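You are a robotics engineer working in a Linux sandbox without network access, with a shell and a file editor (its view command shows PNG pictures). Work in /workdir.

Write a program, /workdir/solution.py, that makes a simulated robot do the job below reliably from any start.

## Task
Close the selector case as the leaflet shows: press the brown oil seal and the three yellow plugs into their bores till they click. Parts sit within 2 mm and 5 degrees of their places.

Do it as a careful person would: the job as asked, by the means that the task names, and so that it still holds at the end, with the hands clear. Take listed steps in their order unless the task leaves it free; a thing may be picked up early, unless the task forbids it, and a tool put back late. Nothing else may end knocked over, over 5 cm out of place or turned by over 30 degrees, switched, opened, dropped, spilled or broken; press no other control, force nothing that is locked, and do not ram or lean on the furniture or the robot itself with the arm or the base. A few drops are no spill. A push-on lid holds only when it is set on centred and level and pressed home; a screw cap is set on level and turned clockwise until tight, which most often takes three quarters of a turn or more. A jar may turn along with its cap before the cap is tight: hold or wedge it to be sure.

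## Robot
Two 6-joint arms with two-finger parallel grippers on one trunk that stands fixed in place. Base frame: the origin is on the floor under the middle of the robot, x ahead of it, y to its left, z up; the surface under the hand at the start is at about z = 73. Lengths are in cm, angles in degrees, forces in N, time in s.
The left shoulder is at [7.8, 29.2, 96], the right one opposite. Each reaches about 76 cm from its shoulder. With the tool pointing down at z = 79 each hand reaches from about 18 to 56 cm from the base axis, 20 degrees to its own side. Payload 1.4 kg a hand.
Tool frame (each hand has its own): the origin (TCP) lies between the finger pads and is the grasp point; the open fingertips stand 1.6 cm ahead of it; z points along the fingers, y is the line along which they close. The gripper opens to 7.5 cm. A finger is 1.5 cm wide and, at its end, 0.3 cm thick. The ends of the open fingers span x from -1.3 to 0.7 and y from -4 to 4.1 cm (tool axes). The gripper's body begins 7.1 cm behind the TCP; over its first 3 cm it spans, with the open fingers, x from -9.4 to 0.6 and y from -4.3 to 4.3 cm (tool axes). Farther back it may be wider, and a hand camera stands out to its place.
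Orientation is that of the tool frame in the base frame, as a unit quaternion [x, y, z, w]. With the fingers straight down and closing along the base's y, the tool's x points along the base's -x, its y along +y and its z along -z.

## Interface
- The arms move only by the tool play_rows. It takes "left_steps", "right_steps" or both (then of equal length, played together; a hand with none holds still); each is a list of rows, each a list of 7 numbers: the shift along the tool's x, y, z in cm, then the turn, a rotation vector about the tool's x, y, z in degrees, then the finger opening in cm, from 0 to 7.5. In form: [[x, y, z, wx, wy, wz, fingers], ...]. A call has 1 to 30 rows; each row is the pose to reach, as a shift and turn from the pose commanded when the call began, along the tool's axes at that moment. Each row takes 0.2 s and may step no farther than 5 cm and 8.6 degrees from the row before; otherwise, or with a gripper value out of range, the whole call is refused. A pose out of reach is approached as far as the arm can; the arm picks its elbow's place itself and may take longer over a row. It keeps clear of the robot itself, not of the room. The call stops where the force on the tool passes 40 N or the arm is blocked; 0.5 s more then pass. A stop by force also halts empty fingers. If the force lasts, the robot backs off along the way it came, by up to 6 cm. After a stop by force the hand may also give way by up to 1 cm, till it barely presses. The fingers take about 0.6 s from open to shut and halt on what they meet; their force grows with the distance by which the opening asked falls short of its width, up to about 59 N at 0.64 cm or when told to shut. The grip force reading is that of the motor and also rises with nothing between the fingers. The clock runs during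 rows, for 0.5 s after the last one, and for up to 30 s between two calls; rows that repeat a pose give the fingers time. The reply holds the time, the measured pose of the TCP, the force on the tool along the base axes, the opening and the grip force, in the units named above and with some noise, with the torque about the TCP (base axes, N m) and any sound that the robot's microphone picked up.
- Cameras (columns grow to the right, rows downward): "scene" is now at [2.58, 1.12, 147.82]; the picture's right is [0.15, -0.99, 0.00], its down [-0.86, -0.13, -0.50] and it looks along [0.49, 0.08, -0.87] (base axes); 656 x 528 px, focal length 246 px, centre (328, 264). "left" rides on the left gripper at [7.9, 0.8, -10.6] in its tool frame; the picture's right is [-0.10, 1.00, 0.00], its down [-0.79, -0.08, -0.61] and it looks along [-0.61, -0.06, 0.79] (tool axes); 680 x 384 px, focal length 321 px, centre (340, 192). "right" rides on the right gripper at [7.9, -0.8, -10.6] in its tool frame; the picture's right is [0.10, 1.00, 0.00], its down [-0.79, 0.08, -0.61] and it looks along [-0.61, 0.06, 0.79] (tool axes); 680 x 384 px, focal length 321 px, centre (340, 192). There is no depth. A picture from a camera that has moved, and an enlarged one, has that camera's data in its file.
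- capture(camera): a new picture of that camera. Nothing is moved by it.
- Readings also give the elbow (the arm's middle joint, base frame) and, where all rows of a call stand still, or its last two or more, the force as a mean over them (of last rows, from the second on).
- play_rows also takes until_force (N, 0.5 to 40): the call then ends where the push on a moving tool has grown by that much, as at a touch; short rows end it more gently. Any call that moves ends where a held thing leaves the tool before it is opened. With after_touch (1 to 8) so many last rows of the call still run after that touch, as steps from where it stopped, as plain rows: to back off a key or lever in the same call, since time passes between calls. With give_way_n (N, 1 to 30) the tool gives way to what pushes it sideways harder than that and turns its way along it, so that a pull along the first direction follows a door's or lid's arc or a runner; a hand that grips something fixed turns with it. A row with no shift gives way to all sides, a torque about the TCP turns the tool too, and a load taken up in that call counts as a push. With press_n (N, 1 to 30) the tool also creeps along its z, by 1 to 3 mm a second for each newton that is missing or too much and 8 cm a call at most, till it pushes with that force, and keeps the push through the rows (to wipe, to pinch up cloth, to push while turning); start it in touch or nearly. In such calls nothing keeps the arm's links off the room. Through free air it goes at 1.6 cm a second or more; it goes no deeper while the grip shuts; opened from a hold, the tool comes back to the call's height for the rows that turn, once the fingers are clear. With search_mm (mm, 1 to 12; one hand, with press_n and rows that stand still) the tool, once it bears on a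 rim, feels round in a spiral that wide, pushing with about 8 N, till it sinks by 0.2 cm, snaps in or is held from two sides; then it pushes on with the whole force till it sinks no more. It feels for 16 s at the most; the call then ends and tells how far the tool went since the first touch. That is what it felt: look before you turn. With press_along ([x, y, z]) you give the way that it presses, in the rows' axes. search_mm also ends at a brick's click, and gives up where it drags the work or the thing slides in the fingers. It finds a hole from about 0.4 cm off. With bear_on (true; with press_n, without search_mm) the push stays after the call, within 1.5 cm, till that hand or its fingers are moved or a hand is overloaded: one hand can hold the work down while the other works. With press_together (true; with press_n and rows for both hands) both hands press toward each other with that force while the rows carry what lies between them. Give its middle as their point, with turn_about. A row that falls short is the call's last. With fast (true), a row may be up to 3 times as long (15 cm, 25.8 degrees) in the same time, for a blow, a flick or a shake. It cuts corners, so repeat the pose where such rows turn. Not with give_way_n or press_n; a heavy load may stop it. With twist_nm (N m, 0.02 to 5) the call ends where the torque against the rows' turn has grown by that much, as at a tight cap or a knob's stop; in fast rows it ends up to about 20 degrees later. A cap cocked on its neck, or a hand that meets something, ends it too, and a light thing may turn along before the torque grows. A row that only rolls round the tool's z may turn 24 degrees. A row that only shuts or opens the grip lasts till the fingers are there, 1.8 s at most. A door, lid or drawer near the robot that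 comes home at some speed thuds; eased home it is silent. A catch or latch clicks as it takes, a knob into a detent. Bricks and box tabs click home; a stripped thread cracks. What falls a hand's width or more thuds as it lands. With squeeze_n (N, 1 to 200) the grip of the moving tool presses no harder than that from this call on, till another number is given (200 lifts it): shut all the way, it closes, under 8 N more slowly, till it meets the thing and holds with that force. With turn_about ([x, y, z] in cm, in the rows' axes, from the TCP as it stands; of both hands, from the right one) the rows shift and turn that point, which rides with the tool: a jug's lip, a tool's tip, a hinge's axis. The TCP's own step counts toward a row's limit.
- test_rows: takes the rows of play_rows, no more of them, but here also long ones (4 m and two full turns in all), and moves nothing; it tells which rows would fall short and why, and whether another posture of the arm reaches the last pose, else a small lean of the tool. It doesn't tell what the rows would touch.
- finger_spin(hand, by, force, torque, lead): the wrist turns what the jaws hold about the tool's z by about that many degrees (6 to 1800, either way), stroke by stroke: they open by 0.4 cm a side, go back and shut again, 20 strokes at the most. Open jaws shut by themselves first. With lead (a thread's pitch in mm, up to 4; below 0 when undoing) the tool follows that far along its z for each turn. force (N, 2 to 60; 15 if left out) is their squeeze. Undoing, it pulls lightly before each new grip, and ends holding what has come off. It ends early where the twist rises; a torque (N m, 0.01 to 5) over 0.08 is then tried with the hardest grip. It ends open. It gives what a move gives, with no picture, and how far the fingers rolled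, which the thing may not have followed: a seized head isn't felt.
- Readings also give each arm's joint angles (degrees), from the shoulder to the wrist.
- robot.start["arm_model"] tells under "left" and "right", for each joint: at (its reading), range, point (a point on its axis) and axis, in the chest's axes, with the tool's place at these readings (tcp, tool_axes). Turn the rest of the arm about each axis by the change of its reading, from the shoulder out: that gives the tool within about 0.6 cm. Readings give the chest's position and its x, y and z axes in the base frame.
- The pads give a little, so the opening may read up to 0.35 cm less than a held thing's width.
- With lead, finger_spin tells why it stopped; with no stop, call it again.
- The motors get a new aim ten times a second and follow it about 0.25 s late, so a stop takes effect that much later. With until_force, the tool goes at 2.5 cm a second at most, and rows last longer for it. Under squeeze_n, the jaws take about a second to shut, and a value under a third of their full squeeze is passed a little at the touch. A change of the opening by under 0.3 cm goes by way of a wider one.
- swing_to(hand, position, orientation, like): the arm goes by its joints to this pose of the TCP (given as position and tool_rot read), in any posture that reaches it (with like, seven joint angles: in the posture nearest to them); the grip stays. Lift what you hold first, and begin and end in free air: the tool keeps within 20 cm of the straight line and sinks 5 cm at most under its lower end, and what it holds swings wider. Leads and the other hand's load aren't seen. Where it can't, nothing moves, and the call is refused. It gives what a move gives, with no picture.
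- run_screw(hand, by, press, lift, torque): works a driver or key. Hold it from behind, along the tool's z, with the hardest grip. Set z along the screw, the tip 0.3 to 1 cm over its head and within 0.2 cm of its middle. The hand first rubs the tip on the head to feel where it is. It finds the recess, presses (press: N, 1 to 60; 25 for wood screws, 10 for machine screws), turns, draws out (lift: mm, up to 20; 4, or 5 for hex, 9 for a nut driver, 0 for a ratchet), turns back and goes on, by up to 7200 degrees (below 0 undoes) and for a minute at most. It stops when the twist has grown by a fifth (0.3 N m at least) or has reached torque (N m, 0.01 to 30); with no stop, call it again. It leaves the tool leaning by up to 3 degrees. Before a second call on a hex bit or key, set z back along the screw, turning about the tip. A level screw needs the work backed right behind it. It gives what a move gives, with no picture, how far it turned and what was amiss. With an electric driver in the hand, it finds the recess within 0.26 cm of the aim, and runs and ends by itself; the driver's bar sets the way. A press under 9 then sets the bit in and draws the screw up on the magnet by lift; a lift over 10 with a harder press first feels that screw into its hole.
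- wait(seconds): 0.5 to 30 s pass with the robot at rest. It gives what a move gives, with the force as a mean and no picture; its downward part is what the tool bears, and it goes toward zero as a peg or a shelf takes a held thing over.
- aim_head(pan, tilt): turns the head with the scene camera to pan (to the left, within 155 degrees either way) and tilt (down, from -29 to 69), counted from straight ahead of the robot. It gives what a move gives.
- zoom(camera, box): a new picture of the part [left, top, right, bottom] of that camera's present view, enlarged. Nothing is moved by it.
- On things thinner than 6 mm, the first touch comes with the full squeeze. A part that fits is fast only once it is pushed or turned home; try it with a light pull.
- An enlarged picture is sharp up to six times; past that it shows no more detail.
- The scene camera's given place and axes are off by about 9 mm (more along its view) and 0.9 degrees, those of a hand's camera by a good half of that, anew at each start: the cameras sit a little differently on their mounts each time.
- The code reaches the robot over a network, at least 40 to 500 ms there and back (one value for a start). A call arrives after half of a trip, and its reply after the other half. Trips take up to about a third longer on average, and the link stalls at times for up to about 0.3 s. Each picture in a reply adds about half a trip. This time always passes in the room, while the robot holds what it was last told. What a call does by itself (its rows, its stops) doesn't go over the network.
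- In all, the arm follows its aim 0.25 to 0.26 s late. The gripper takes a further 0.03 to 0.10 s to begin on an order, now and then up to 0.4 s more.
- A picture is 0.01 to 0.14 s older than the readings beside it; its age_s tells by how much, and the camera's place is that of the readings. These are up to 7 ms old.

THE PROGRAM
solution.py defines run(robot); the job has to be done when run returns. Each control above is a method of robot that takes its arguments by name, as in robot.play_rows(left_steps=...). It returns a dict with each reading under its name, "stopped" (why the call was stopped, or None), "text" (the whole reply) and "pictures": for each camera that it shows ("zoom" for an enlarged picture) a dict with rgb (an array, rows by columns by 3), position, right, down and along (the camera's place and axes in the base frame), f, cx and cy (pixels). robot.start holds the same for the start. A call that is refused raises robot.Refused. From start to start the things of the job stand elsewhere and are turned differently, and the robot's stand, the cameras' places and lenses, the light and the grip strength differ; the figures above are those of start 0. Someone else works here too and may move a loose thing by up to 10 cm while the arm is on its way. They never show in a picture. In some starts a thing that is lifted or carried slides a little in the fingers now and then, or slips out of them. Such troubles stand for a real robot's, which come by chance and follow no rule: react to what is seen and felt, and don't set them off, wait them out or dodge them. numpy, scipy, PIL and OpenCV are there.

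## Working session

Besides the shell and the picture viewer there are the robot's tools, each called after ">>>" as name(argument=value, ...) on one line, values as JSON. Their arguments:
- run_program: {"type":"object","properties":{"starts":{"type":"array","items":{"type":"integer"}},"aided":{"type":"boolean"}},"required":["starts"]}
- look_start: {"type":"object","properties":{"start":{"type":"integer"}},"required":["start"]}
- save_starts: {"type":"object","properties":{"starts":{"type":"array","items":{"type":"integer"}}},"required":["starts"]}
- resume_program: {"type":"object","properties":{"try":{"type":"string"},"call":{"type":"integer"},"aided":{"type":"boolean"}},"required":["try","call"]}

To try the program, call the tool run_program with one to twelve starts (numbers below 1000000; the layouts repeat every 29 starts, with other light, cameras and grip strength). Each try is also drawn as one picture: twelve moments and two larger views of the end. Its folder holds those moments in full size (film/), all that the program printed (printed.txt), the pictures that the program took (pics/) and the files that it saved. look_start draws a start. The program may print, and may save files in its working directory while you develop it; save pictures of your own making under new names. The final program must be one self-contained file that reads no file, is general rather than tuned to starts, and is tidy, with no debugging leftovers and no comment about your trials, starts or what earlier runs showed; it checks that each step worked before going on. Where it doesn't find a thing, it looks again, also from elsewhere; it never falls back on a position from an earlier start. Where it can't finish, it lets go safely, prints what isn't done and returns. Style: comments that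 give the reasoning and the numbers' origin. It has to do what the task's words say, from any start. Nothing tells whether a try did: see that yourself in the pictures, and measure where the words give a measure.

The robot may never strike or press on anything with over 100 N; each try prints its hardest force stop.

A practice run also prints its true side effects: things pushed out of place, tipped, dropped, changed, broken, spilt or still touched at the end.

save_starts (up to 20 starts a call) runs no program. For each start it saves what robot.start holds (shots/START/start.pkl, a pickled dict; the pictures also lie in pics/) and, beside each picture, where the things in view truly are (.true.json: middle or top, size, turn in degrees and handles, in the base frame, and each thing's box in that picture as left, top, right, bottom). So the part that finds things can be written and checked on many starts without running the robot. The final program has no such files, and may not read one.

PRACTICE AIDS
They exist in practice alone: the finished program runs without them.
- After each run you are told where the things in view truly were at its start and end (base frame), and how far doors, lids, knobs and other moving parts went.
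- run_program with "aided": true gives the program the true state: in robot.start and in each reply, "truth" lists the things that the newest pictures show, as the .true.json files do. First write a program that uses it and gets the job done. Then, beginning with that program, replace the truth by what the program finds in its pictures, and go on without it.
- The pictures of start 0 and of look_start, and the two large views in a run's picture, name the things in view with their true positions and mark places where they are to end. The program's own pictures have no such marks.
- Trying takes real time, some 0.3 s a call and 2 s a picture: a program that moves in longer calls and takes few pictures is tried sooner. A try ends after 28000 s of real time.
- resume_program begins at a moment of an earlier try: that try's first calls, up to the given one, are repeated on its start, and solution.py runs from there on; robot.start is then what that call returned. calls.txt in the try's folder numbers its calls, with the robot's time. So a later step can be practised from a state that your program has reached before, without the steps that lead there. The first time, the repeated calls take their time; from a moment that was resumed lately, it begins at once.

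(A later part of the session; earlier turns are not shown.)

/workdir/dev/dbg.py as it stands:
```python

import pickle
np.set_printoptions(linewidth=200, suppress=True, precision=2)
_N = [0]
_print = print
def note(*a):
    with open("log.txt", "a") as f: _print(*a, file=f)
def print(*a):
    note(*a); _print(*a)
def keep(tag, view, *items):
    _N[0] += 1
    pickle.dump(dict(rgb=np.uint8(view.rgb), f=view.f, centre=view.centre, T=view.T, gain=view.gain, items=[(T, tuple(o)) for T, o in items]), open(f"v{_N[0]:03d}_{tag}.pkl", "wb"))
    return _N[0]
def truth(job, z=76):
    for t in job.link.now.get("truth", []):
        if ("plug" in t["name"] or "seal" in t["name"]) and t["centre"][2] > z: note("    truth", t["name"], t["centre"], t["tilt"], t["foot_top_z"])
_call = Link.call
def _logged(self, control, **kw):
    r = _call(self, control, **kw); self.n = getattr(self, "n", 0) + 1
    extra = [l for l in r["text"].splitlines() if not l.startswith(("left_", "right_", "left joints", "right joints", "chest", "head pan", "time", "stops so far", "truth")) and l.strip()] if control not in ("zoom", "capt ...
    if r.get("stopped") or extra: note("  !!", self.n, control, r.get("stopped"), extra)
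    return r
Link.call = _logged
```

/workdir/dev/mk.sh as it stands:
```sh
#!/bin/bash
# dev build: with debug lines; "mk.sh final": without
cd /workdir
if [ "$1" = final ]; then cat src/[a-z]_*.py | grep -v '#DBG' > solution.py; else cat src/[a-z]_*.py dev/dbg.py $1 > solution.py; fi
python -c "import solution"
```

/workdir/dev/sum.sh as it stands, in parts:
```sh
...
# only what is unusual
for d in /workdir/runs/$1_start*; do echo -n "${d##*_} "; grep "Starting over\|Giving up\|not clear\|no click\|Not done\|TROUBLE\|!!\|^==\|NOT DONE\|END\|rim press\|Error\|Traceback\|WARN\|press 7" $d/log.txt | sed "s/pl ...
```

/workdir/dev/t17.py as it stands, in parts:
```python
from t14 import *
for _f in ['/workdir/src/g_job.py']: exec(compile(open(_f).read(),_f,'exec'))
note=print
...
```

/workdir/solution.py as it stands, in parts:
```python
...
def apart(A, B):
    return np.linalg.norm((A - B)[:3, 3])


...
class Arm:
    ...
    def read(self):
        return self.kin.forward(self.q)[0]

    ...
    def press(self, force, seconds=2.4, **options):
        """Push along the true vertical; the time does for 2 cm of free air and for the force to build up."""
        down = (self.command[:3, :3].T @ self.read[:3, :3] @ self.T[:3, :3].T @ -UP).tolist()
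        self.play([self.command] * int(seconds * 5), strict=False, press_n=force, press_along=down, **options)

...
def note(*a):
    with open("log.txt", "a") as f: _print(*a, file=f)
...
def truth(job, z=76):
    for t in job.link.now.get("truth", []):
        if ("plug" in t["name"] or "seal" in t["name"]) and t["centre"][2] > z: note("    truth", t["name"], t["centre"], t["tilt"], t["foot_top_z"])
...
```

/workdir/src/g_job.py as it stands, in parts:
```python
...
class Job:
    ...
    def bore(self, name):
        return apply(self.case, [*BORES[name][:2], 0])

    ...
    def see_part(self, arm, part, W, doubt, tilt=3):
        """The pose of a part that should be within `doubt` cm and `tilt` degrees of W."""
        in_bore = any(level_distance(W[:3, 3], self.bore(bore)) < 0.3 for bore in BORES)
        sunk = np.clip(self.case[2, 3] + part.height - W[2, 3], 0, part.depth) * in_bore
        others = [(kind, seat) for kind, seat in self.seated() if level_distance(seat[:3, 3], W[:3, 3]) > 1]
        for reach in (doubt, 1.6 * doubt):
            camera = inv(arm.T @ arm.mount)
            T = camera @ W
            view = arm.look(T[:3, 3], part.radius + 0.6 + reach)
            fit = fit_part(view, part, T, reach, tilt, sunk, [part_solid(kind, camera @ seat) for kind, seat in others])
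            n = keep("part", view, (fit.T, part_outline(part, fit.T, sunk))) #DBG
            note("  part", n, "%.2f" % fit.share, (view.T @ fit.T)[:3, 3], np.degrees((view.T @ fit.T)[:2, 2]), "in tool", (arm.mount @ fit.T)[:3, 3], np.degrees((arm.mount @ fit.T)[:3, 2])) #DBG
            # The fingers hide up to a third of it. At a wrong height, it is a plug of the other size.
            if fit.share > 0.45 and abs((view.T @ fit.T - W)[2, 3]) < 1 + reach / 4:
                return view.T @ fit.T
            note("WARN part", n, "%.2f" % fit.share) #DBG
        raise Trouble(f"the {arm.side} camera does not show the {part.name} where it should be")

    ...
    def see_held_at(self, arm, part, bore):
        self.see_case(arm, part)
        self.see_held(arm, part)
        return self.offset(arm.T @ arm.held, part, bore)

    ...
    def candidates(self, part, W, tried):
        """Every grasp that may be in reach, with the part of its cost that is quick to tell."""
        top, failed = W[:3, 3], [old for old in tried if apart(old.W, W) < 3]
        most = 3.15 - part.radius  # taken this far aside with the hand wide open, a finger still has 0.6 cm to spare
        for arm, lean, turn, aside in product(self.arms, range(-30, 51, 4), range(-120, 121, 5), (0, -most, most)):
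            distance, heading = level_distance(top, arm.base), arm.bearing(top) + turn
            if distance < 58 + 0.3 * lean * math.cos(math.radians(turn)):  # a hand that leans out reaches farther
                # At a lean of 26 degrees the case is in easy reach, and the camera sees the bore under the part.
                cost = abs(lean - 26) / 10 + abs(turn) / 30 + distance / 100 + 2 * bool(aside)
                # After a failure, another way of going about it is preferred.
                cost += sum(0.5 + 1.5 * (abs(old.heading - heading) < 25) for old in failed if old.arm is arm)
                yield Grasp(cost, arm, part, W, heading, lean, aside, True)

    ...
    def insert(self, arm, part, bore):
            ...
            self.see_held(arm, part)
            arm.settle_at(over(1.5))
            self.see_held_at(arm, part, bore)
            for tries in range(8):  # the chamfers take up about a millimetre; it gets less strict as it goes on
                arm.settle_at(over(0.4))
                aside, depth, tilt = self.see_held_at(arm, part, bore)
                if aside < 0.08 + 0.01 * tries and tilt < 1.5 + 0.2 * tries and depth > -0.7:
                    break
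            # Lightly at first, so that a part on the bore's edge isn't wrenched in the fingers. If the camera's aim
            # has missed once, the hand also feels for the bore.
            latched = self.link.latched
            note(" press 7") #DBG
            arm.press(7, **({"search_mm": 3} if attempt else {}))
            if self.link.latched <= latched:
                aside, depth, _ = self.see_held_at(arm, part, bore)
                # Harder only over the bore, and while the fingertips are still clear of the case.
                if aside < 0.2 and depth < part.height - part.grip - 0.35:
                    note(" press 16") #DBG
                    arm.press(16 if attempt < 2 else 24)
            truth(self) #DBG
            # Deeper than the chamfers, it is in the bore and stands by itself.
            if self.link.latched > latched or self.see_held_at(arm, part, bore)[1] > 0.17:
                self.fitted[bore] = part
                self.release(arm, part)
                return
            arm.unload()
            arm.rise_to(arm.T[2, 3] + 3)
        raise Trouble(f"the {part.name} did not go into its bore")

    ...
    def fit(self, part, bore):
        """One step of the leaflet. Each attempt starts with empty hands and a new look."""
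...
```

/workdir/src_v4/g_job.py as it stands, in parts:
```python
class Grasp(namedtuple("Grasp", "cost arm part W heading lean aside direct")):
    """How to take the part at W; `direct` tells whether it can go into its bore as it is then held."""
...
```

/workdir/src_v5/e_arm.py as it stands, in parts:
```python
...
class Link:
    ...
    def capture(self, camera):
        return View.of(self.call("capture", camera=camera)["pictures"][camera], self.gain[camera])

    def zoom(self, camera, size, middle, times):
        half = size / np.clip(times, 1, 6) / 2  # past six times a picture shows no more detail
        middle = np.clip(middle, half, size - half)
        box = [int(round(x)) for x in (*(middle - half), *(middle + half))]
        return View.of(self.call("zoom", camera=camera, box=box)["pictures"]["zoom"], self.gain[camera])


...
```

```bash
cd /workdir; python - <<'E'
p='/workdir/src/g_job.py'; s=open(p).read()
old=s[s.index("            # The fingers hide up to a third of it."):s.index("            note(\"WARN part\"")]
new='''            # The fingers hide up to a third of it. If the case hides more, it counts only where it was expected.
            seen = view.T @ fit.T
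            enough = 0.3 if apart(seen, W) < 0.3 else 0.45
            if fit.share > enough and abs(seen[2, 3] - W[2, 3]) < 1 + reach / 4:  # else it is the other size of plug
                return seen
'''
s=s.replace(old,new)
old=s[s.index("                # After a failure, another way"):s.index("                yield Grasp(")]
new='''                # After a failure another way is preferred, the more so the more awkward the failed one was.
                for old in failed:
                    if old.arm is arm:
                        cost += 0.5 + (1.5 + old.cost / 4) * (abs(old.heading - heading) < 25)
'''
s=s.replace(old,new)
old=s[s.index("            # Lightly at first, so that"):s.index("                self.fitted[bore] = part\n")]
new='''            # Lightly at first, so that a part on the bore's edge isn't wrenched in the fingers, and harder by steps,
            # so that it doesn't run in with a jolt. If the camera's aim has missed once, the hand feels for the bore.
            latched = self.link.latched
            for force in (7, 11, 16) if attempt < 2 else (7, 16, 24):
                note(" press", force) #DBG
                arm.press(force, **({"search_mm": 3} if attempt and force == 7 else {}))
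                if self.link.latched > latched:
                    break
                aside, depth, _ = self.see_held_at(arm, part, bore)
                if aside > 0.2 or depth > part.height - part.grip - 0.35:  # beside it, or the fingertips near the case
                    break
            truth(self) #DBG
            if self.link.latched > latched or depth > 0.17:  # deeper than the chamfers, it stands in the bore by itself
'''
s=s.replace(old,new)
open(p,'w').write(s)
E
sed -i 's/\\|press 7"/\\|^ press "/; s#s/^ press 7/p/#s/^ press /p/#' dev/sum.sh; cat dev/sum.sh; dev/mk.sh final; awk 'length>120' solution.py
grep -n "start62" /dev/null; awk '/== oil/,/== wide/' runs/031_start62/log.txt | cut -c1-170 | sed -n 14,70p
```

```text
#!/bin/bash
# only what is unusual
for d in /workdir/runs/$1_start*; do echo -n "${d##*_} "; grep "Starting over\|Giving up\|not clear\|no click\|Not done\|TROUBLE\|!!\|^==\|NOT DONE\|END\|rim press\|Error\|Traceback\|WARN\|^ press " $d/log.txt | sed "s/play_rows None \['heard: snap'\]/SNAP/; s/^  !! [0-9]* SNAP/S/; s/^ press /p/; s/^ rim press /r/; s/^== .* \(\w*\) t=.*/=\1/; s/END \[.*\]/END/" | cut -c1-200 | tr '\n' ' '; echo; done
  grasp err [0.07 0.02 0.02] F [1.1 0.2 3.7] elbow 94
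  width 3.86 59.4
  part 13 0.76 [34.71  8.13 74.61] [ 0.29 -0.53] in tool [0.32 0.   1.1 ] [-25.38  -0.07 -51.37]
  part 14 0.78 [34.61  7.74 86.71] [1.4 0.8] in tool [0.32 0.   1.1 ] [-25.33  -0.14 -51.39]
  part 15 0.66 [52.45 -0.2  88.75] [-0.63 -0.27] in tool [0.32 0.   1.1 ] [-25.42  -0.12 -51.35]
  case 16 0.97 shift [-1.06 -2.43 -0.58] twist [ 1.28  4.53 -0.77] elbow 57
  part 17 0.68 [52.68 -0.48 83.18] [-0.27 -0.45] in tool [0.32 0.   1.1 ] [-25.38  -0.17 -51.37]
  offset [ 0.35 -0.29  1.48] tilt 0.5 clicks 0 F [-0.2, -0.9, 2.0] [1.3, -1.1, 2.8]
  case 18 0.91 shift [-1.03 -2.47 -0.57] twist [ 1.33  4.61 -0.79] elbow 57
  part 19 0.76 [52.46 -0.1  82.25] [-0.04  0.1 ] in tool [0.31 0.   1.12] [-25.3   -0.12 -51.41]
  offset [0.12 0.07 0.55] tilt 0.1 clicks 0 F [-1.0, -0.4, 1.1] [0.1, -0.4, 3.4]
  case 20 0.90 shift [-1.04 -2.45 -0.57] twist [ 1.26  4.54 -0.79] elbow 58
  part 21 0.83 [52.24 -0.18 81.97] [0.26 0.12] in tool [0.3  0.   1.12] [-25.34  -0.11 -51.39]
  offset [-0.11 -0.01  0.27] tilt 0.3 clicks 0 F [-0.9, -0.7, 1.1] [0.4, -0.5, 2.8]
  case 22 0.91 shift [-1.05 -2.46 -0.58] twist [ 1.24  4.57 -0.72] elbow 59
  part 23 0.83 [52.41 -0.22 81.76] [-0.08 -0.01] in tool [0.29 0.01 1.14] [-25.26  -0.22 -51.42]
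  offset [ 0.07 -0.05  0.06] tilt 0.1 clicks 0 F [-0.2, -0.9, 1.9] [0.5, 0.6, 2.1]
 press 7
  case 24 0.93 shift [-1.06 -2.49 -0.44] twist [ 1.42  4.37 -0.8 ] elbow 59
  part 25 0.71 [52.52 -0.09 81.57] [-0.73 -0.19] in tool [0.31 0.   1.11] [-25.25  -0.14 -51.43]
  offset [ 0.19  0.08 -0.13] tilt 0.8 clicks 0 F [-0.5, 0.4, 1.4] [0.0, 0.7, 9.9]
    truth oil seal [53.8, 1.2, 81.0] 1 [80.3, 81.6]
  case 26 0.94 shift [-1.08 -2.49 -0.47] twist [ 1.43  4.43 -0.8 ] elbow 59
  part 27 0.72 [52.49 -0.09 81.55] [-0.72 -0.23] in tool [0.31 0.   1.11] [-25.19  -0.19 -51.46]
  offset [ 0.17  0.09 -0.15] tilt 0.8 clicks 0 F [-0.5, 0.4, 1.4] [0.0, 0.7, 9.9]
  part 28 0.65 [52.42 -0.31 88.7 ] [-0.79 -0.19] in tool [ 0.4  -0.01  0.99] [-25.11  -0.1  -51.5 ]
  case 29 0.97 shift [-1.08 -2.43 -0.57] twist [ 1.3   4.55 -0.81] elbow 54
  part 30 0.67 [52.43  0.02 83.16] [ 0.26 -0.25] in tool [ 0.32 -0.    1.11] [-25.02  -0.18 -51.54]
  offset [0.09 0.2  1.46] tilt 0.4 clicks 0 F [-0.5, -0.6, 0.5] [-0.5, -1.7, 3.3]
  case 31 0.92 shift [-1.04 -2.44 -0.54] twist [ 1.26  4.58 -0.75] elbow 57
  part 32 0.76 [52.29 -0.21 82.23] [0.17 0.08] in tool [ 0.32 -0.    1.1 ] [-25.    -0.12 -51.56]
  offset [-0.06 -0.03  0.53] tilt 0.2 clicks 0 F [-0.3, -0.8, 1.0] [1.0, 0.2, 3.3]
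 press 7
  !! 63 play_rows None ['the right tool went since the first touch: [-0.01, 0.0, 0.0]']
  case 33 0.83 shift [-1.11 -2.46 -0.42] twist [ 1.34  4.49 -0.81] elbow 59
  part 34 0.68 [52.38 -0.13 81.22] [-0.15 -0.15] in tool [0.33 0.   1.09] [-25.22  -0.19 -51.44]
  offset [ 0.04  0.05 -0.48] tilt 0.2 clicks 0 F [-1.1, -0.6, 1.2] [4.7, 3.0, 12.7]
    truth oil seal [53.7, 1.2, 80.6] 0 [80.0, 81.2]
  case 35 0.83 shift [-1.11 -2.46 -0.42] twist [ 1.35  4.5  -0.79] elbow 59
  part 36 0.69 [52.4  -0.11 81.2 ] [-0.16 -0.12] in tool [ 0.3  -0.    1.12] [-25.23  -0.16 -51.44]
  offset [ 0.06  0.07 -0.5 ] tilt 0.2 clicks 0 F [-1.1, -0.6, 1.2] [4.7, 3.0, 12.7]
  case 37 0.98 shift [-1.19 -2.39 -0.65] twist [ 1.5   4.79 -0.79] elbow 59
  part 38 0.78 [52.4  -0.11 81.2 ] [ 0.06 -0.02] in tool [-2.77  0.11  3.27] [-18.68  -0.44 -54.16]
  offset [ 0.06  0.06 -0.5 ] tilt 0.1 clicks 0 F [-0.4, -0.2, -0.1] [10.8, 7.3, -0.5]
  proud 0.15
    truth oil seal [53.7, 1.2, 80.6] 0 [80.0, 81.2]
  case 39 0.97 shift [-1.08 -2.44 -0.53] twist [ 1.29  4.56 -0.7 ] elbow 54
  rim err [ 0.21 -0.05  1.23]
  case 40 0.96 shift [-1.07 -2.47 -0.57] twist [ 1.34  4.6  -0.78] elbow 55
  rim err [-0.16 -0.07  0.63]
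 rim press 16
  !! 82 play_rows None ['heard: snap']
F [-5.  -4.1 15.5]
  case 42 0.98 shift [-1.14 -2.45 -0.66] twist [ 1.41  4.8  -0.74] elbow 60
  part 43 0.75 [52.37 -0.15 81.09] [0.05 0.  ] in tool [-2.56  0.08  3.64] [-19.09  -0.08 -54.02]
  offset [ 0.03  0.03 -0.61] tilt 0.0 clicks 1 F [0.3, -0.4, 0.0] [11.9, 6.7, 0.0]
  proud 0.02
```

```bash
cd /workdir; cat > dev/x7.py <<'E'

_views = Job.views
def _hand_only(self):
    for k, (view, closer) in enumerate(_views(self)):
        if np.linalg.norm(view.eye - self.lens.eye) < 20: continue
        note("hand view", k, keep("hview", view), view.eye)
        yield view, closer
Job.views = _hand_only
_fit = Job.fit
E
dev/mk.sh dev/x7.py
```

```text
(no output)
```

>>> run_program(starts=[129,134,177,116,121,146], aided=true)

```text
start 129: the program ran to its end; ended at 324 s after 308 calls; force stops 0; side effects: none; picture: runs/032_start129/film.png
truly, at the start (base frame, cm): oil seal middle [45.0, 25.5, 73.6], turned 90.0 degrees; wide bore plug middle [39.2, 50.2, 73.8], turned -154.0 degrees; narrow bore plug middle [21.6, 26.6, 73.8], turned 109.0 degrees; narrow bore plug middle [56.5, 26.8, 73.8], turned -155.0 degrees; leaflet middle [57.0, 55.1, 86.3], turned -42.0 degrees
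truly, at the end (base frame, cm): oil seal middle [33.6, 42.4, 80.5], turned 130.0 degrees; wide bore plug middle [36.4, 36.7, 80.7], turned -174.0 degrees; narrow bore plug middle [21.6, 26.6, 73.8], turned 109.0 degrees; narrow bore plug middle [41.1, 37.7, 80.6], turned -155.0 degrees
Starting over: no loose narrow plug was found.
Starting over: no loose narrow plug was found.
Starting over: no loose narrow plug was found.
Starting over: no loose narrow plug was found.
Starting over: no loose narrow plug was found.
Starting over: no loose narrow plug was found.
Starting over: no loose narrow plug was found.
Starting over: no loose narrow plug was found.
Starting over: no loose narrow plug was found.
Starting over: no loose narrow plug was found.
Giving up: ten attempts at the narrow plug have failed.
Not done: the narrow plug is not pressed home in the near bore.

start 134: the program ran to its end; ended at 820 s after 645 calls; force stops 0; side effects: none; picture: runs/032_start134/film.png
truly, at the start (base frame, cm): oil seal middle [67.2, 26.9, 73.6], turned 9.0 degrees; wide bore plug middle [41.2, 15.6, 73.8], turned 156.0 degrees; narrow bore plug middle [51.6, 5.8, 73.8], turned -68.0 degrees; narrow bore plug middle [66.0, 9.5, 73.8], turned 59.0 degrees; star knob middle [19.2, 48.4, 74.0], turned -45.0 degrees; star knob middle [24.5, 53.7, 74.0], turned -45.0 degrees
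truly, at the end (base frame, cm): oil seal middle [47.7, 28.2, 80.5], turned 30.0 degrees; wide bore plug middle [50.6, 22.6, 80.7], turned 169.0 degrees; narrow bore plug middle [55.2, 23.5, 80.6], turned -47.0 degrees; narrow bore plug middle [66.0, 9.5, 73.8], turned 59.0 degrees; star knob middle [19.2, 48.4, 74.0], turned -45.0 degrees; star knob middle [24.5, 53.7, 74.0], turned -45.0 degrees
Starting over: no loose oil seal was found.
Starting over: no loose oil seal was found.
Starting over: no loose oil seal was found.
Starting over: no loose oil seal was found.
Starting over: no loose oil seal was found.
Starting over: no loose oil seal was found.
The narrow plug sits at its full depth, but no click was heard.
Starting over: no loose narrow plug was found.
Starting over: no loose narrow plug was found.
Starting over: no loose narrow plug was found.
Starting over: no loose narrow plug was found.
Starting over: no loose narrow plug was found.
Starting over: no loose narrow plug was found.
Starting over: no loose narrow plug was found.
Starting over: no loose narrow plug was found.
Starting over: no loose narrow plug was found.
Starting over: no loose narrow plug was found.
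Giving up: ten attempts at the narrow plug have failed.
Not done: the narrow plug is not pressed home in the near bore.

start 177: the program ran to its end; ended at 477 s after 375 calls; force stops 0; side effects: none; picture: runs/032_start177/film.png
truly, at the start (base frame, cm): oil seal middle [45.1, 21.3, 73.6], turned 138.0 degrees; wide bore plug middle [52.5, 22.1, 73.8], turned -119.0 degrees; narrow bore plug middle [65.4, 0.2, 73.8], turned -4.0 degrees; narrow bore plug middle [32.5, 0.8, 73.8], turned 5.0 degrees; star knob middle [47.8, 40.7, 74.0], turned -90.0 degrees; star knob middle [55.3, 40.7, 74.0], turned -90.0 degrees
truly, at the end (base frame, cm): oil seal middle [53.7, 6.2, 80.5], turned 126.0 degrees; wide bore plug middle [51.7, 0.2, 80.7], turned -141.0 degrees; narrow bore plug middle [65.4, 0.2, 73.8], turned -4.0 degrees; narrow bore plug middle [55.7, -2.4, 80.6], turned -15.0 degrees; star knob middle [47.8, 40.7, 74.0], turned -90.0 degrees
truly, parts that move: yellow tilting fixture turns from 0 (shut) to 40 (open) degrees: -0 at the start, -0 to -0 on the way, -0 at the end
Starting over: no loose wide plug was found.
Starting over: no loose narrow plug was found.
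Starting over: no loose narrow plug was found.
Starting over: no loose narrow plug was found.
Starting over: no loose narrow plug was found.
Starting over: no loose narrow plug was found.
Starting over: no loose narrow plug was found.
Starting over: no loose narrow plug was found.
Starting over: no loose narrow plug was found.
Starting over: no loose narrow plug was found.
Starting over: no loose narrow plug was found.
Giving up: ten attempts at the narrow plug have failed.
Not done: the narrow plug is not pressed home in the near bore.

start 116: the program ran to its end; ended at 843 s after 436 calls; force stops 1, the hardest at 40 N; side effects: none; picture: runs/032_start116/film.png
truly, at the start (base frame, cm): oil seal middle [33.4, 7.9, 73.6], turned 95.0 degrees; wide bore plug middle [50.1, 20.4, 73.8], turned 8.0 degrees; narrow bore plug middle [51.4, -16.9, 73.8], turned 69.0 degrees; narrow bore plug middle [37.3, -1.7, 73.8], turned -67.0 degrees; star knob middle [47.8, 40.7, 74.0], turned -90.0 degrees; star knob middle [55.3, 40.7, 74.0], turned -90.0 degrees
truly, at the end (base frame, cm): oil seal middle [53.7, 6.2, 80.5], turned 105.0 degrees; wide bore plug middle [51.7, 0.2, 80.7], turned -13.0 degrees; narrow bore plug middle [51.5, -4.2, 80.7], turned 84.0 degrees; narrow bore plug middle [55.8, -2.4, 80.8], turned -78.0 degrees; star knob middle [47.8, 40.7, 74.0], turned -90.0 degrees
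truly, parts that move: yellow tilting fixture turns from 0 (shut) to 40 (open) degrees: -0 at the start, -0 to -0 on the way, -0 at the end
The narrow plug sits at its full depth, but no click was heard.

start 121: the program ran to its end; ended at 242 s after 238 calls; force stops 0; side effects: none; picture: runs/032_start121/film.png
truly, at the start (base frame, cm): oil seal middle [35.5, -15.7, 73.6], turned -157.0 degrees; wide bore plug middle [23.5, -26.9, 73.8], turned -27.0 degrees; narrow bore plug middle [44.4, -46.6, 73.8], turned -78.0 degrees; narrow bore plug middle [55.9, -38.4, 73.8], turned -32.0 degrees; star knob middle [62.6, -5.0, 74.0], turned -135.0 degrees
truly, at the end (base frame, cm): oil seal middle [42.4, -33.6, 80.5], turned 172.0 degrees; wide bore plug middle [23.5, -26.9, 73.8], turned -27.0 degrees; narrow bore plug middle [44.4, -46.6, 73.8], turned -78.0 degrees; narrow bore plug middle [55.9, -38.4, 73.8], turned -32.0 degrees
Starting over: no loose wide plug was found.
Starting over: no loose wide plug was found.
Starting over: no loose wide plug was found.
Starting over: no loose wide plug was found.
Starting over: no loose wide plug was found.
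Starting over: no loose wide plug was found.
Starting over: no loose wide plug was found.
Starting over: no loose wide plug was found.
Starting over: no loose wide plug was found.
Starting over: no loose wide plug was found.
Giving up: ten attempts at the wide plug have failed.
Not done: the wide plug is not pressed home in the wide bore.
Not done: the narrow plug is not pressed home in the far bore.
Not done: the narrow plug is not pressed home in the near bore.

start 146: the program ran to its end; ended at 727 s after 450 calls; force stops 1, the hardest at 40 N; side effects: none; picture: runs/032_start146/film.png
truly, at the start (base frame, cm): oil seal middle [44.2, 15.7, 73.6], turned 75.0 degrees; wide bore plug middle [66.6, -7.2, 73.8], turned -41.0 degrees; narrow bore plug middle [54.0, -24.2, 73.8], turned 87.0 degrees; narrow bore plug middle [40.5, -7.8, 73.8], turned 117.0 degrees; star knob middle [47.8, 35.7, 74.0], turned -90.0 degrees
truly, at the end (base frame, cm): oil seal middle [53.7, 1.2, 80.5], turned 57.0 degrees; wide bore plug middle [51.7, -4.8, 80.7], turned -47.0 degrees; narrow bore plug middle [51.5, -9.2, 80.6], turned 104.0 degrees; narrow bore plug middle [55.7, -7.4, 80.6], turned 108.0 degrees; star knob middle [47.8, 35.7, 74.0], turned -90.0 degrees
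truly, parts that move: yellow tilting fixture turns from 0 (shut) to 40 (open) degrees: -0 at the start, -0 to -0 on the way, -0 at the end
Starting over: the left camera does not show the oil seal where it should be.
The narrow plug sits at its full depth, but no click was heard.
```

```bash
cd /workdir; dev/sum.sh 032 | sed 's/Starting over: no loose [a-z ]*found. //g' | cut -c1-900; awk '/== narrow plug far/,/== narrow plug near/' runs/032_start116/log.txt | cut -c1-200 | grep -v "truth oil\|truth wide" | sed -n '/width/,$p' | head -70
```

```text
start116 =seal p7 p11 r16 S =wide p7 S =far p7 p11 p16 S =near p7 p11 p16 r16 r22 r22 r22 r22 r28 r28   !! 389 play_rows stopped in row 12 (right hand): the force on the tool passed its limit at 40 N (the readings are from after the stop); the commanded pose is now the measured one ['stopped in row 12 r28 r28 The narrow plug sits at its full depth, but no click was heard. END t=842 
start121 =seal p7 r16 S =wide Giving up: ten attempts at the wide plug have failed. Not done: the wide plug is not pressed home in the wide bore. Not done: the narrow plug is not pressed home in the far bore. Not done: the narrow plug is not pressed home in the near bore. END t=242 
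start129 =seal p7 r16 S =wide p7 S =far p7 p11 S =near Giving up: ten attempts at the narrow plug have failed. Not done: the narrow plug is not pressed home in the near bore. END t=324 
start134 =seal p7 r16 S =wide p7 S =far p7 p11 p16 r16 r22 r22 r22 r28 r28 r28 The narrow plug sits at its full depth, but no click was heard. =near Giving up: ten attempts at the narrow plug have failed. Not done: the narrow plug is not pressed home in the near bore. END t=820 
start146 =seal WARN part 22 0.00 WARN part 23 0.06 Starting over: the left camera does not show the oil seal where it should be. p7 r16 S =wide p7 S =far p7 p11 S =near p7 p11 p16 r16 r22 r22 r22 r22 r28 r28   !! 417 play_rows stopped in row 2 (right hand): the force on the tool passed its limit at 40 N (the readings are from after the stop); the commanded pose is now the measured one ['stopped in row 2 ( r28 r28 The narrow plug sits at its full depth, but no click was heard. END t=726 
start177 =seal p7 r16 S =wide p7 S =far p7 p11 p16 S =near Giving up: ten attempts at the narrow plug have failed. Not done: the narrow plug is not pressed home in the near bore. END t=477 
  width 2.32 59.0
  part 68 0.70 [36.29 -1.82 74.89] [-0.21 -0.08] in tool [-0.05 -0.01  1.06] [-28.36   0.02 -49.79]
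  part 69 0.73 [36.51 -1.87 88.05] [ 0.07 -0.01] in tool [-0.05 -0.01  1.05] [-28.37  -0.05 -49.78]
  part 70 0.63 [55.37 -3.1  89.61] [-1.34 -0.75] in tool [-0.06 -0.01  1.07] [-28.34  -0.11 -49.8 ]
  case 71 0.98 shift [-0.39 -1.52 -0.58] twist [ 1.49  3.75 -1.62] elbow 66
  part 72 0.65 [55.34 -3.46 83.74] [-0.09 -0.09] in tool [-0.07  0.    1.08] [-28.41  -0.06 -49.75]
  offset [ 0.19 -0.28  1.54] tilt 0.1 clicks 2 F [-0.5, -0.6, 0.7] [1.6, -0.9, 5.4]
  case 73 0.98 shift [-0.33 -1.53 -0.49] twist [ 1.52  3.7  -1.71] elbow 67
  part 74 0.68 [55.19 -3.17 82.88] [0.   0.02] in tool [-0.05  0.    1.06] [-28.51  -0.03 -49.7 ]
  offset [0.03 0.02 0.68] tilt 0.0 clicks 2 F [-0.9, -0.8, 1.3] [0.5, -0.2, 3.3]
 press 7
  case 75 0.92 shift [-0.33 -1.55 -0.35] twist [ 1.56  3.6  -1.66] elbow 68
  part 76 0.65 [55.21 -3.15 81.99] [-0.02  0.12] in tool [-0.06  0.    1.07] [-28.5   -0.06 -49.71]
  offset [ 0.05  0.03 -0.21] tilt 0.1 clicks 2 F [0.1, -0.9, 1.4] [-0.6, -1.7, 8.8]
 press 11
  case 77 0.91 shift [-0.34 -1.56 -0.26] twist [ 1.52  3.59 -1.68] elbow 68
  part 78 0.65 [55.21 -3.13 81.79] [-0.02  0.31] in tool [-0.07  0.    1.08] [-28.57  -0.09 -49.67]
  offset [ 0.06  0.04 -0.41] tilt 0.3 clicks 2 F [0.3, -0.2, 1.6] [-4.0, -4.4, 13.3]
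 press 16
  !! 190 play_rows None ['heard: snap']
    truth narrow bore plug [55.7, -2.4, 80.6] 1 [79.8, 81.5]
  case 79 0.99 shift [-0.35 -1.44 -0.47] twist [ 1.72  3.65 -1.65] elbow 60
  part 80 0.89 [55.17 -3.17 81.49] [-0.03  0.09] in tool [-1.09  0.28  4.37] [-22.17  -0.89 -52.83]
  offset [ 0.02  0.01 -0.71] tilt 0.1 clicks 3 F [0.5, -0.1, 1.1] [-3.0, -2.3, -1.8]
  proud -0.00
    truth narrow bore plug [55.7, -2.4, 80.7] 0 [79.8, 81.5]
== narrow plug near t=343
```

```bash
cd /workdir; awk '/== narrow plug near/,0' runs/032_start116/log.txt | cut -c1-200 | grep -v "truth oil\|truth wide\|  case " | sed -n '/width/,$p' | head -90
```

```text
  width 2.33 59.2
  part 95 0.72 [ 51.11 -17.81  74.45] [-0.18  0.29] in tool [ 0.25 -0.    1.02] [-25.1    0.03 -51.5 ]
  part 96 0.84 [ 51.05 -17.96  87.54] [0.9  0.56] in tool [0.23 0.   1.05] [-25.1    0.03 -51.5 ]
  part 97 0.80 [50.99 -4.53 89.59] [-1.72 -1.03] in tool [0.23 0.   1.05] [-25.09   0.04 -51.51]
  part 99 0.78 [51.01 -4.99 83.92] [-0.27 -0.48] in tool [0.23 0.   1.04] [-25.01  -0.01 -51.55]
  offset [ 0.08 -0.02  1.72] tilt 0.5 clicks 3 F [-1.7, -0.3, 0.9] [1.9, -1.3, 3.7]
  part 101 0.71 [50.98 -4.95 82.69] [-0.21 -0.08] in tool [0.22 0.   1.06] [-25.05  -0.09 -51.53]
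  offset [0.06 0.01 0.49] tilt 0.2 clicks 3 F [-0.9, 0.0, 0.8] [1.4, -0.2, 3.3]
 press 7
  part 103 0.72 [50.95 -4.94 82.  ] [-0.19  0.04] in tool [0.23 0.   1.04] [-25.08  -0.08 -51.52]
  offset [ 0.02  0.02 -0.2 ] tilt 0.2 clicks 3 F [-1.5, -1.2, 0.3] [-1.0, -1.3, 9.8]
 press 11
  part 105 0.58 [50.96 -4.94 81.8 ] [-0.16  0.21] in tool [ 0.23 -0.    1.05] [-25.13  -0.08 -51.49]
  offset [ 0.03  0.02 -0.4 ] tilt 0.3 clicks 3 F [-0.7, -0.9, 1.2] [-4.7, -3.0, 13.7]
 press 16
  part 107 0.63 [50.95 -4.94 81.48] [-0.14  0.36] in tool [0.24 0.   1.03] [-25.16  -0.06 -51.48]
  offset [ 0.03  0.01 -0.72] tilt 0.4 clicks 3 F [-1.0, -0.7, 0.6] [-5.0, -4.9, 17.8]
    truth narrow bore plug [51.5, -4.2, 80.6] 1 [79.8, 81.5]
    truth narrow bore plug [55.7, -2.4, 80.7] 0 [79.8, 81.5]
  part 109 0.86 [50.9  -4.98 81.54] [-0.06  0.18] in tool [-2.84 -0.07  3.16] [-18.55  -0.3  -54.21]
  offset [-0.03 -0.03 -0.66] tilt 0.2 clicks 3 F [-1.3, -0.1, 0.4] [8.5, 5.8, -0.8]
  proud 0.01
    truth narrow bore plug [51.5, -4.2, 80.6] 0 [79.8, 81.5]
    truth narrow bore plug [55.7, -2.4, 80.7] 0 [79.8, 81.5]
  rim err [ 0.15 -0.15  1.21]
  rim err [0.07 0.03 1.16]
 rim press 16
F [-0.1 -1.2 16. ]
  part 114 0.87 [50.92 -4.97 81.51] [-0.06 -0.04] in tool [-2.65 -0.1   3.37] [-18.67  -0.12 -54.17]
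  offset [-0.01 -0.01 -0.69] tilt 0.1 clicks 3 F [-0.2, 0.5, 1.9] [8.5, 4.8, -0.2]
  proud 0.01
    truth narrow bore plug [51.5, -4.2, 80.6] 0 [79.8, 81.5]
    truth narrow bore plug [55.7, -2.4, 80.7] 0 [79.8, 81.5]
  rim err [ 0.11 -0.07  1.14]
 rim press 22
F [ 0.6 -2.3 21.1]
  rim err [ 0.11 -0.27  0.1 ]
  rim err [0.24 0.05 0.12]
  rim err [0.06 0.02 0.11]
 rim press 22
F [-9.7 -8.4 20.7]
  rim err [0.21 0.11 0.12]
  rim err [0.23 0.1  0.13]
  rim err [0.25 0.1  0.14]
  rim err [0.27 0.09 0.14]
  rim err [0.65 0.02 0.21]
  rim err [0.49 0.01 0.16]
  rim err [ 0.61 -0.02  0.23]
  rim err [ 0.69 -0.07  0.23]
 rim press 22
F [-6.  -6.  20.2]
  rim err [0.51 0.47 0.11]
  rim err [0.53 0.46 0.1 ]
  rim err [0.68 0.33 0.1 ]
  rim err [0.69 0.32 0.11]
  rim err [0.7  0.31 0.11]
  rim err [0.71 0.3  0.1 ]
  rim err [0.72 0.3  0.1 ]
  rim err [0.73 0.29 0.1 ]
 rim press 22
F [-11.4  -6.9  18.6]
  part 140 0.77 [50.95 -4.96 81.49] [-0.35 -0.1 ] in tool [-2.52  1.04  3.73] [-18.5   -1.17 -54.21]
  offset [ 0.03  0.01 -0.71] tilt 0.4 clicks 3 F [0.3, -0.1, 0.9] [7.5, 4.1, 0.2]
  proud -0.00
    truth narrow bore plug [51.5, -4.2, 80.7] 0 [79.8, 81.5]
    truth narrow bore plug [55.8, -2.4, 80.8] 5 [79.8, 81.7]
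  rim err [ 0.71 -0.62  3.91]
  rim err [ 0.39 -0.66  2.73]
  rim err [ 0.15 -0.42  1.79]
  rim err [ 0.22 -0.27  1.76]
  rim err [ 0.04 -0.16  1.25]
  rim err [ 0.06 -0.13  1.26]
  rim err [ 0.02 -0.03  1.17]
 rim press 28
F [-4.5 -4.3 23.6]
  rim err [ 0.34 -0.31  0.08]
  rim err [ 0.35 -0.24  0.08]
  rim err [ 0.26 -0.15  0.12]
  rim err [ 0.22 -0.04  0.12]
  rim err [0.05 0.15 0.13]
  rim err [0.07 0.15 0.12]
  rim err [ 0.07 -0.01  0.11]
 rim press 28
  !! 389 play_rows stopped in row 12 (right hand): the force on the tool passed its limit at 40 N (the readings are from after the stop); the commanded pose is now the measured one ['stopped in row 12
F [-1.1 -0.8  2.6]
  rim err [-0.23  0.34  0.2 ]
  rim err [0.12 0.16 0.38]
  rim err [0.19 0.08 0.55]
 rim press 28
F [-6.  -5.2 22.7]
```

```bash
cd /workdir; awk '/== narrow plug far/,/== narrow plug near/' runs/032_start134/log.txt | cut -c1-200 | grep -v "truth oil\|truth wide\|  case " | sed -n '/ press 7/,$p' | head -60; echo -----;  awk '/== narrow plug near/,0' runs/032_start146/log.txt | cut -c1-200 | grep -v "truth oil\|truth wide\|  case " | sed -n '/ press 7/,$p' | head -50
```

```text
 press 7
  part 145 0.70 [56.69 23.65 81.96] [-0.69  0.23] in tool [ 0.26 -0.    1.17] [-25.17  -0.1  -51.47]
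  offset [ 0.09 -0.02 -0.24] tilt 0.7 clicks 2 F [-1.3, 1.1, 9.7] [-1.0, 0.7, 1.1]
 press 11
  part 147 0.65 [56.77 23.64 81.72] [-0.84  0.27] in tool [ 0.21 -0.01  1.24] [-25.09   0.05 -51.51]
  offset [ 0.18 -0.04 -0.48] tilt 0.9 clicks 2 F [-3.8, 1.8, 13.8] [-0.5, -0.9, 0.9]
 press 16
  part 149 0.63 [56.75 23.64 81.42] [-0.33  0.17] in tool [ 0.22 -0.    1.21] [-25.51   0.14 -51.3 ]
  offset [ 0.14 -0.03 -0.78] tilt 0.4 clicks 2 F [-4.0, 1.4, 18.4] [-0.4, 1.1, 0.2]
    truth narrow bore plug [55.2, 23.5, 80.6] 0 [79.8, 81.5]
  part 151 0.82 [56.68 23.66 81.46] [-0.21 -0.01] in tool [-2.64 -0.    3.61] [-18.77   0.26 -54.13]
  offset [ 0.07 -0.01 -0.74] tilt 0.2 clicks 2 F [5.7, -0.1, -1.4] [-0.8, 0.3, 1.0]
  proud 0.00
    truth narrow bore plug [55.2, 23.5, 80.6] 0 [79.8, 81.5]
  rim err [ 0.15 -0.    1.04]
 rim press 16
F [ 0.6  0.6 18.7]
  part 155 0.80 [56.68 23.66 81.46] [-0.22 -0.11] in tool [-2.38  0.03  3.68] [-19.12   0.03 -54.01]
  offset [ 0.07 -0.01 -0.74] tilt 0.2 clicks 2 F [10.0, -0.4, -1.4] [-0.5, -0.2, 0.6]
  proud 0.01
    truth narrow bore plug [55.2, 23.5, 80.6] 0 [79.8, 81.5]
  rim err [0.03 0.08 1.25]
  rim err [0.02 0.05 1.02]
 rim press 22
F [-2.2  2.3 21. ]
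  rim err [-0.09 -0.03  0.16]
 rim press 22
F [-4.2  1.2 24. ]
  rim err [0.16 0.03 0.7 ]
 rim press 22
F [-4.4  1.5 23.2]
  part 164 0.89 [56.67 23.65 81.47] [-0.39 -0.04] in tool [-0.45  0.22  6.11] [-22.32   0.21 -52.77]
  offset [ 0.07 -0.02 -0.73] tilt 0.4 clicks 2 F [0.4, 0.6, 3.4] [-0.5, -0.3, -0.8]
  proud 0.02
    truth narrow bore plug [55.2, 23.5, 80.6] 0 [79.8, 81.5]
  rim err [0.02 0.29 1.64]
  rim err [-0.1  -0.04  1.35]
 rim press 28
F [-3.3  1.9 23.3]
  rim err [-0.15 -0.13  0.15]
  rim err [-0.41 -0.02  0.15]
  rim err [-0.25 -0.15  0.17]
  rim err [-0.05  0.12  0.18]
  rim err [ 0.09 -0.04  0.18]
 rim press 28
F [-8.1  2.4 28.8]
  rim err [ 0.6  -0.02  0.59]
  rim err [0.78 0.03 0.92]
  rim err [ 0.91 -0.    0.92]
  rim err [0.68 0.05 0.86]
  rim err [ 0.92 -0.03  0.88]
  rim err [0.8  0.   1.13]
  rim err [ 0.85 -0.02  1.06]
  rim err [ 0.97 -0.    1.02]
 rim press 28
F [-6.5  3.  26.9]
  part 184 0.88 [56.66 23.66 81.48] [-0.4  -0.02] in tool [-0.63  0.27  6.01] [-22.19   0.33 -52.82]
  offset [ 0.06 -0.01 -0.72] tilt 0.4 clicks 2 F [-2.4, 0.6, 2.8] [0.3, -0.6, -0.5]
  proud 0.02
    truth narrow bore plug [55.2, 23.5, 80.6] 0 [79.8, 81.5]
-----
 press 7
  part 127 0.68 [52.26 -8.87 81.96] [-0.4  -0.33] in tool [ 0.11 -0.    1.01] [-24.99  -0.2  -51.56]
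  offset [ 0.03  0.02 -0.24] tilt 0.5 clicks 3 F [-0.2, -0.2, -0.4] [-0.3, -0.6, 9.4]
 press 11
  part 129 0.71 [52.26 -8.86 81.8 ] [-0.54 -0.3 ] in tool [ 0.1  -0.    1.03] [-25.02  -0.21 -51.55]
  offset [ 0.04  0.03 -0.4 ] tilt 0.6 clicks 3 F [-0.3, 0.6, 0.4] [-3.1, -2.6, 14.4]
 press 16
  part 131 0.68 [52.28 -8.85 81.47] [-0.53 -0.08] in tool [ 0.09 -0.    1.04] [-25.1   -0.07 -51.51]
  offset [ 0.06  0.03 -0.73] tilt 0.5 clicks 3 F [0.3, 0.3, -0.5] [-2.8, -2.3, 18.9]
    truth narrow bore plug [51.5, -9.2, 80.6] 0 [79.8, 81.5]
    truth narrow bore plug [55.7, -7.4, 80.7] 0 [79.8, 81.5]
  part 133 0.98 [52.24 -8.88 81.5 ] [-0.22 -0.  ] in tool [-2.36 -0.12  3.6 ] [-19.04  -0.09 -54.04]
  offset [ 0.01  0.   -0.7 ] tilt 0.2 clicks 3 F [0.7, 0.1, -0.6] [8.9, 3.8, -0.8]
  proud 0.01
    truth narrow bore plug [51.5, -9.2, 80.6] 0 [79.8, 81.5]
    truth narrow bore plug [55.7, -7.4, 80.7] 0 [79.8, 81.5]
  rim err [ 0.12 -0.15  1.06]
  rim err [-0.    0.02  1.05]
 rim press 16
F [ 2.4 -0.2 17.8]
  part 138 0.98 [52.24 -8.88 81.5 ] [-0.2   0.01] in tool [-2.47 -0.07  3.74] [-18.69  -0.01 -54.16]
  offset [ 0.01  0.01 -0.7 ] tilt 0.2 clicks 3 F [0.3, 0.7, 0.2] [8.5, 4.3, -0.3]
  proud 0.00
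    truth narrow bore plug [51.5, -9.2, 80.6] 0 [79.8, 81.5]
    truth narrow bore plug [55.7, -7.4, 80.7] 0 [79.8, 81.5]
  rim err [ 0.1  -0.11  1.07]
  rim err [ 0.06 -0.02  1.07]
 rim press 22
F [-0.6 -0.3 21.9]
  rim err [0.01 0.01 0.1 ]
 rim press 22
F [-1.6 -3.4 20.7]
  rim err [-0.23 -0.03  0.12]
  rim err [0.12 0.02 0.13]
 rim press 22
F [ 0.6 -1.5 21.5]
  rim err [-0.16 -0.01  0.1 ]
 rim press 22
F [-0.6 -2.3 21.1]
  part 150 0.97 [52.23 -8.89 81.51] [-0.19  0.  ] in tool [-2.54  0.07  3.65] [-18.86  -0.24 -54.1 ]
  offset [-0.   -0.   -0.69] tilt 0.2 clicks 3 F [0.4, -0.6, -0.2] [8.8, 3.0, -0.8]
  proud 0.00
    truth narrow bore plug [51.5, -9.2, 80.6] 0 [79.8, 81.5]
    truth narrow bore plug [55.7, -7.4, 80.6] 0 [79.8, 81.5]
  rim err [ 0.34 -0.03  2.49]
  rim err [ 0.15 -0.03  1.86]
 rim press 28
F [-1.8 -2.2 22.7]
  rim err [0.19 0.11 0.09]
  rim err [0.2 0.1 0.1]
```

```bash
cd /workdir; sed -n '225,262p' runs/032_start116/calls.txt | cut -c1-260; grep -c . runs/032_start116/calls.txt; ls runs/032_start116 | grep -v pkl; ls runs/032_start116/pics | head -5; ls runs/032_start116/pics | wc -l
```

```text
225 385.6 s swing_to
226 387.2 s wait
227 387.6 s zoom
228 390.3 s play_rows
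229 394.6 s play_rows
230 395.1 s zoom
231 400.0 s play_rows
232 400.4 s zoom
233 405.4 s play_rows
234 405.8 s zoom
235 408.1 s play_rows
236 408.6 s zoom
237 411.3 s play_rows
238 411.8 s zoom
239 413.4 s swing_to
240 415.1 s wait
241 415.5 s zoom
242 420.2 s play_rows
243 420.6 s capture
244 421.5 s zoom
245 426.4 s play_rows
246 426.8 s capture
247 427.7 s zoom
248 431.5 s play_rows
249 431.9 s capture
250 432.9 s zoom
251 436.6 s play_rows
252 437.1 s capture
253 438.0 s zoom
254 442.3 s play_rows
255 442.7 s capture
256 443.6 s zoom
257 447.0 s play_rows
258 448.7 s play_rows
259 450.2 s play_rows
260 451.8 s play_rows
261 453.0 s swing_to
262 454.6 s wait
436
calls.txt
film
film.png
log.txt
pics
printed.txt
solution.py
000_left.json
000_left.png
000_right.json
000_right.png
000_scene.json
358
```

```bash
cd /workdir; python - <<'E'
import glob,re,collections
# for every gripped press: force, depth before, snap?, depth after
st=collections.Counter()
for d in sorted(glob.glob('runs/0[23]*_start*')):
    if int(d.split('/')[1][:3])<25: continue
    try: L=open(d+'/log.txt').read().splitlines()
    except: continue
    part=None; last=None
    for i,l in enumerate(L):
        if l.startswith('=='): part=l.split()[1]
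        if l.startswith('  offset'): last=-float(re.findall(r'\[([^\]]*)\]',l)[0].split()[2])
        if l.startswith(' press') and part!='oil':
            nxt=L[i+1]; snap='snap' in nxt
            after=next((-float(re.findall(r'\[([^\]]*)\]',x)[0].split()[2]) for x in L[i+1:i+12] if x.startswith('  offset')),None)
            key=(part,l.split()[1],'before %.1f'%last,'snap' if snap else 'silent after %.1f'%after if after is not None else '?')
            st[key]+=1
for k in sorted(st): print(k,st[k])
E
```

```text
('narrow', '11', 'before 0.2', 'silent after 0.4') 4
('narrow', '11', 'before 0.2', 'silent after 0.5') 1
('narrow', '11', 'before 0.3', 'snap') 2
('narrow', '16', 'before 0.2', 'silent after 0.6') 1
('narrow', '16', 'before 0.2', 'snap') 74
('narrow', '16', 'before 0.3', 'snap') 36
('narrow', '16', 'before 0.4', 'silent after 0.7') 2
('narrow', '16', 'before 0.4', 'snap') 2
('narrow', '16', 'before 0.5', 'silent after 0.8') 1
('narrow', '7', 'before -0.1', 'silent after 0.2') 1
('narrow', '7', 'before -0.1', 'silent after 0.3') 1
('narrow', '7', 'before -0.2', 'silent after 0.2') 2
('narrow', '7', 'before -0.2', 'silent after 0.3') 4
('narrow', '7', 'before -0.3', 'silent after 0.2') 11
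('narrow', '7', 'before -0.3', 'silent after 0.3') 13
('narrow', '7', 'before -0.4', 'silent after 0.2') 22
('narrow', '7', 'before -0.4', 'silent after 0.3') 9
('narrow', '7', 'before -0.5', 'silent after 0.2') 33
('narrow', '7', 'before -0.5', 'silent after 0.3') 9
('narrow', '7', 'before -0.6', 'silent after 0.2') 10
('narrow', '7', 'before -0.6', 'silent after 0.3') 2
('narrow', '7', 'before -0.7', 'silent after 0.2') 1
('wide', '7', 'before -0.2', 'snap') 2
('wide', '7', 'before -0.3', 'snap') 9
('wide', '7', 'before -0.4', 'snap') 16
('wide', '7', 'before -0.5', 'snap') 24
('wide', '7', 'before -0.6', 'snap') 10
('wide', '7', 'before -0.7', 'snap') 1
```

```bash
cd /workdir; cat > solution.py <<'E'
import numpy as np
def run(robot):
    def show(tag, r):
        print(tag, r.get("time"), r.get("right_position"), r.get("right_ft_force"), r.get("stopped"), [l for l in r["text"].splitlines() if not l.startswith(("left", "right", "chest", "head", "time", "truth"))],
              [(t["centre"], t["foot_top_z"]) for t in r.get("truth", []) if "narrow" in t["name"]])
    down = np.array([0.438, 0, 0.899])
    def press(f, s=2.4):
        show(f"press {f}", robot.play_rows(right_steps=[[0]*7]*int(s*5), press_n=f, press_along=down.tolist()))
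    def look():
        show("  capture", robot.capture(camera="right"))
        show("  zoom", robot.zoom(camera="right", box=[240, 130, 440, 250]))
    press(11); look()
    press(16); look()
    press(2, 1.6); look()
    for k in range(8):
        show("pull", robot.play_rows(right_steps=[[*(-down*0.1*j).tolist(), 0, 0, 0, 0] for j in range(1, 6)]))
        show("  zoom", robot.zoom(camera="right", box=[240, 130, 440, 250]))
E
```

```text
(no output)
```

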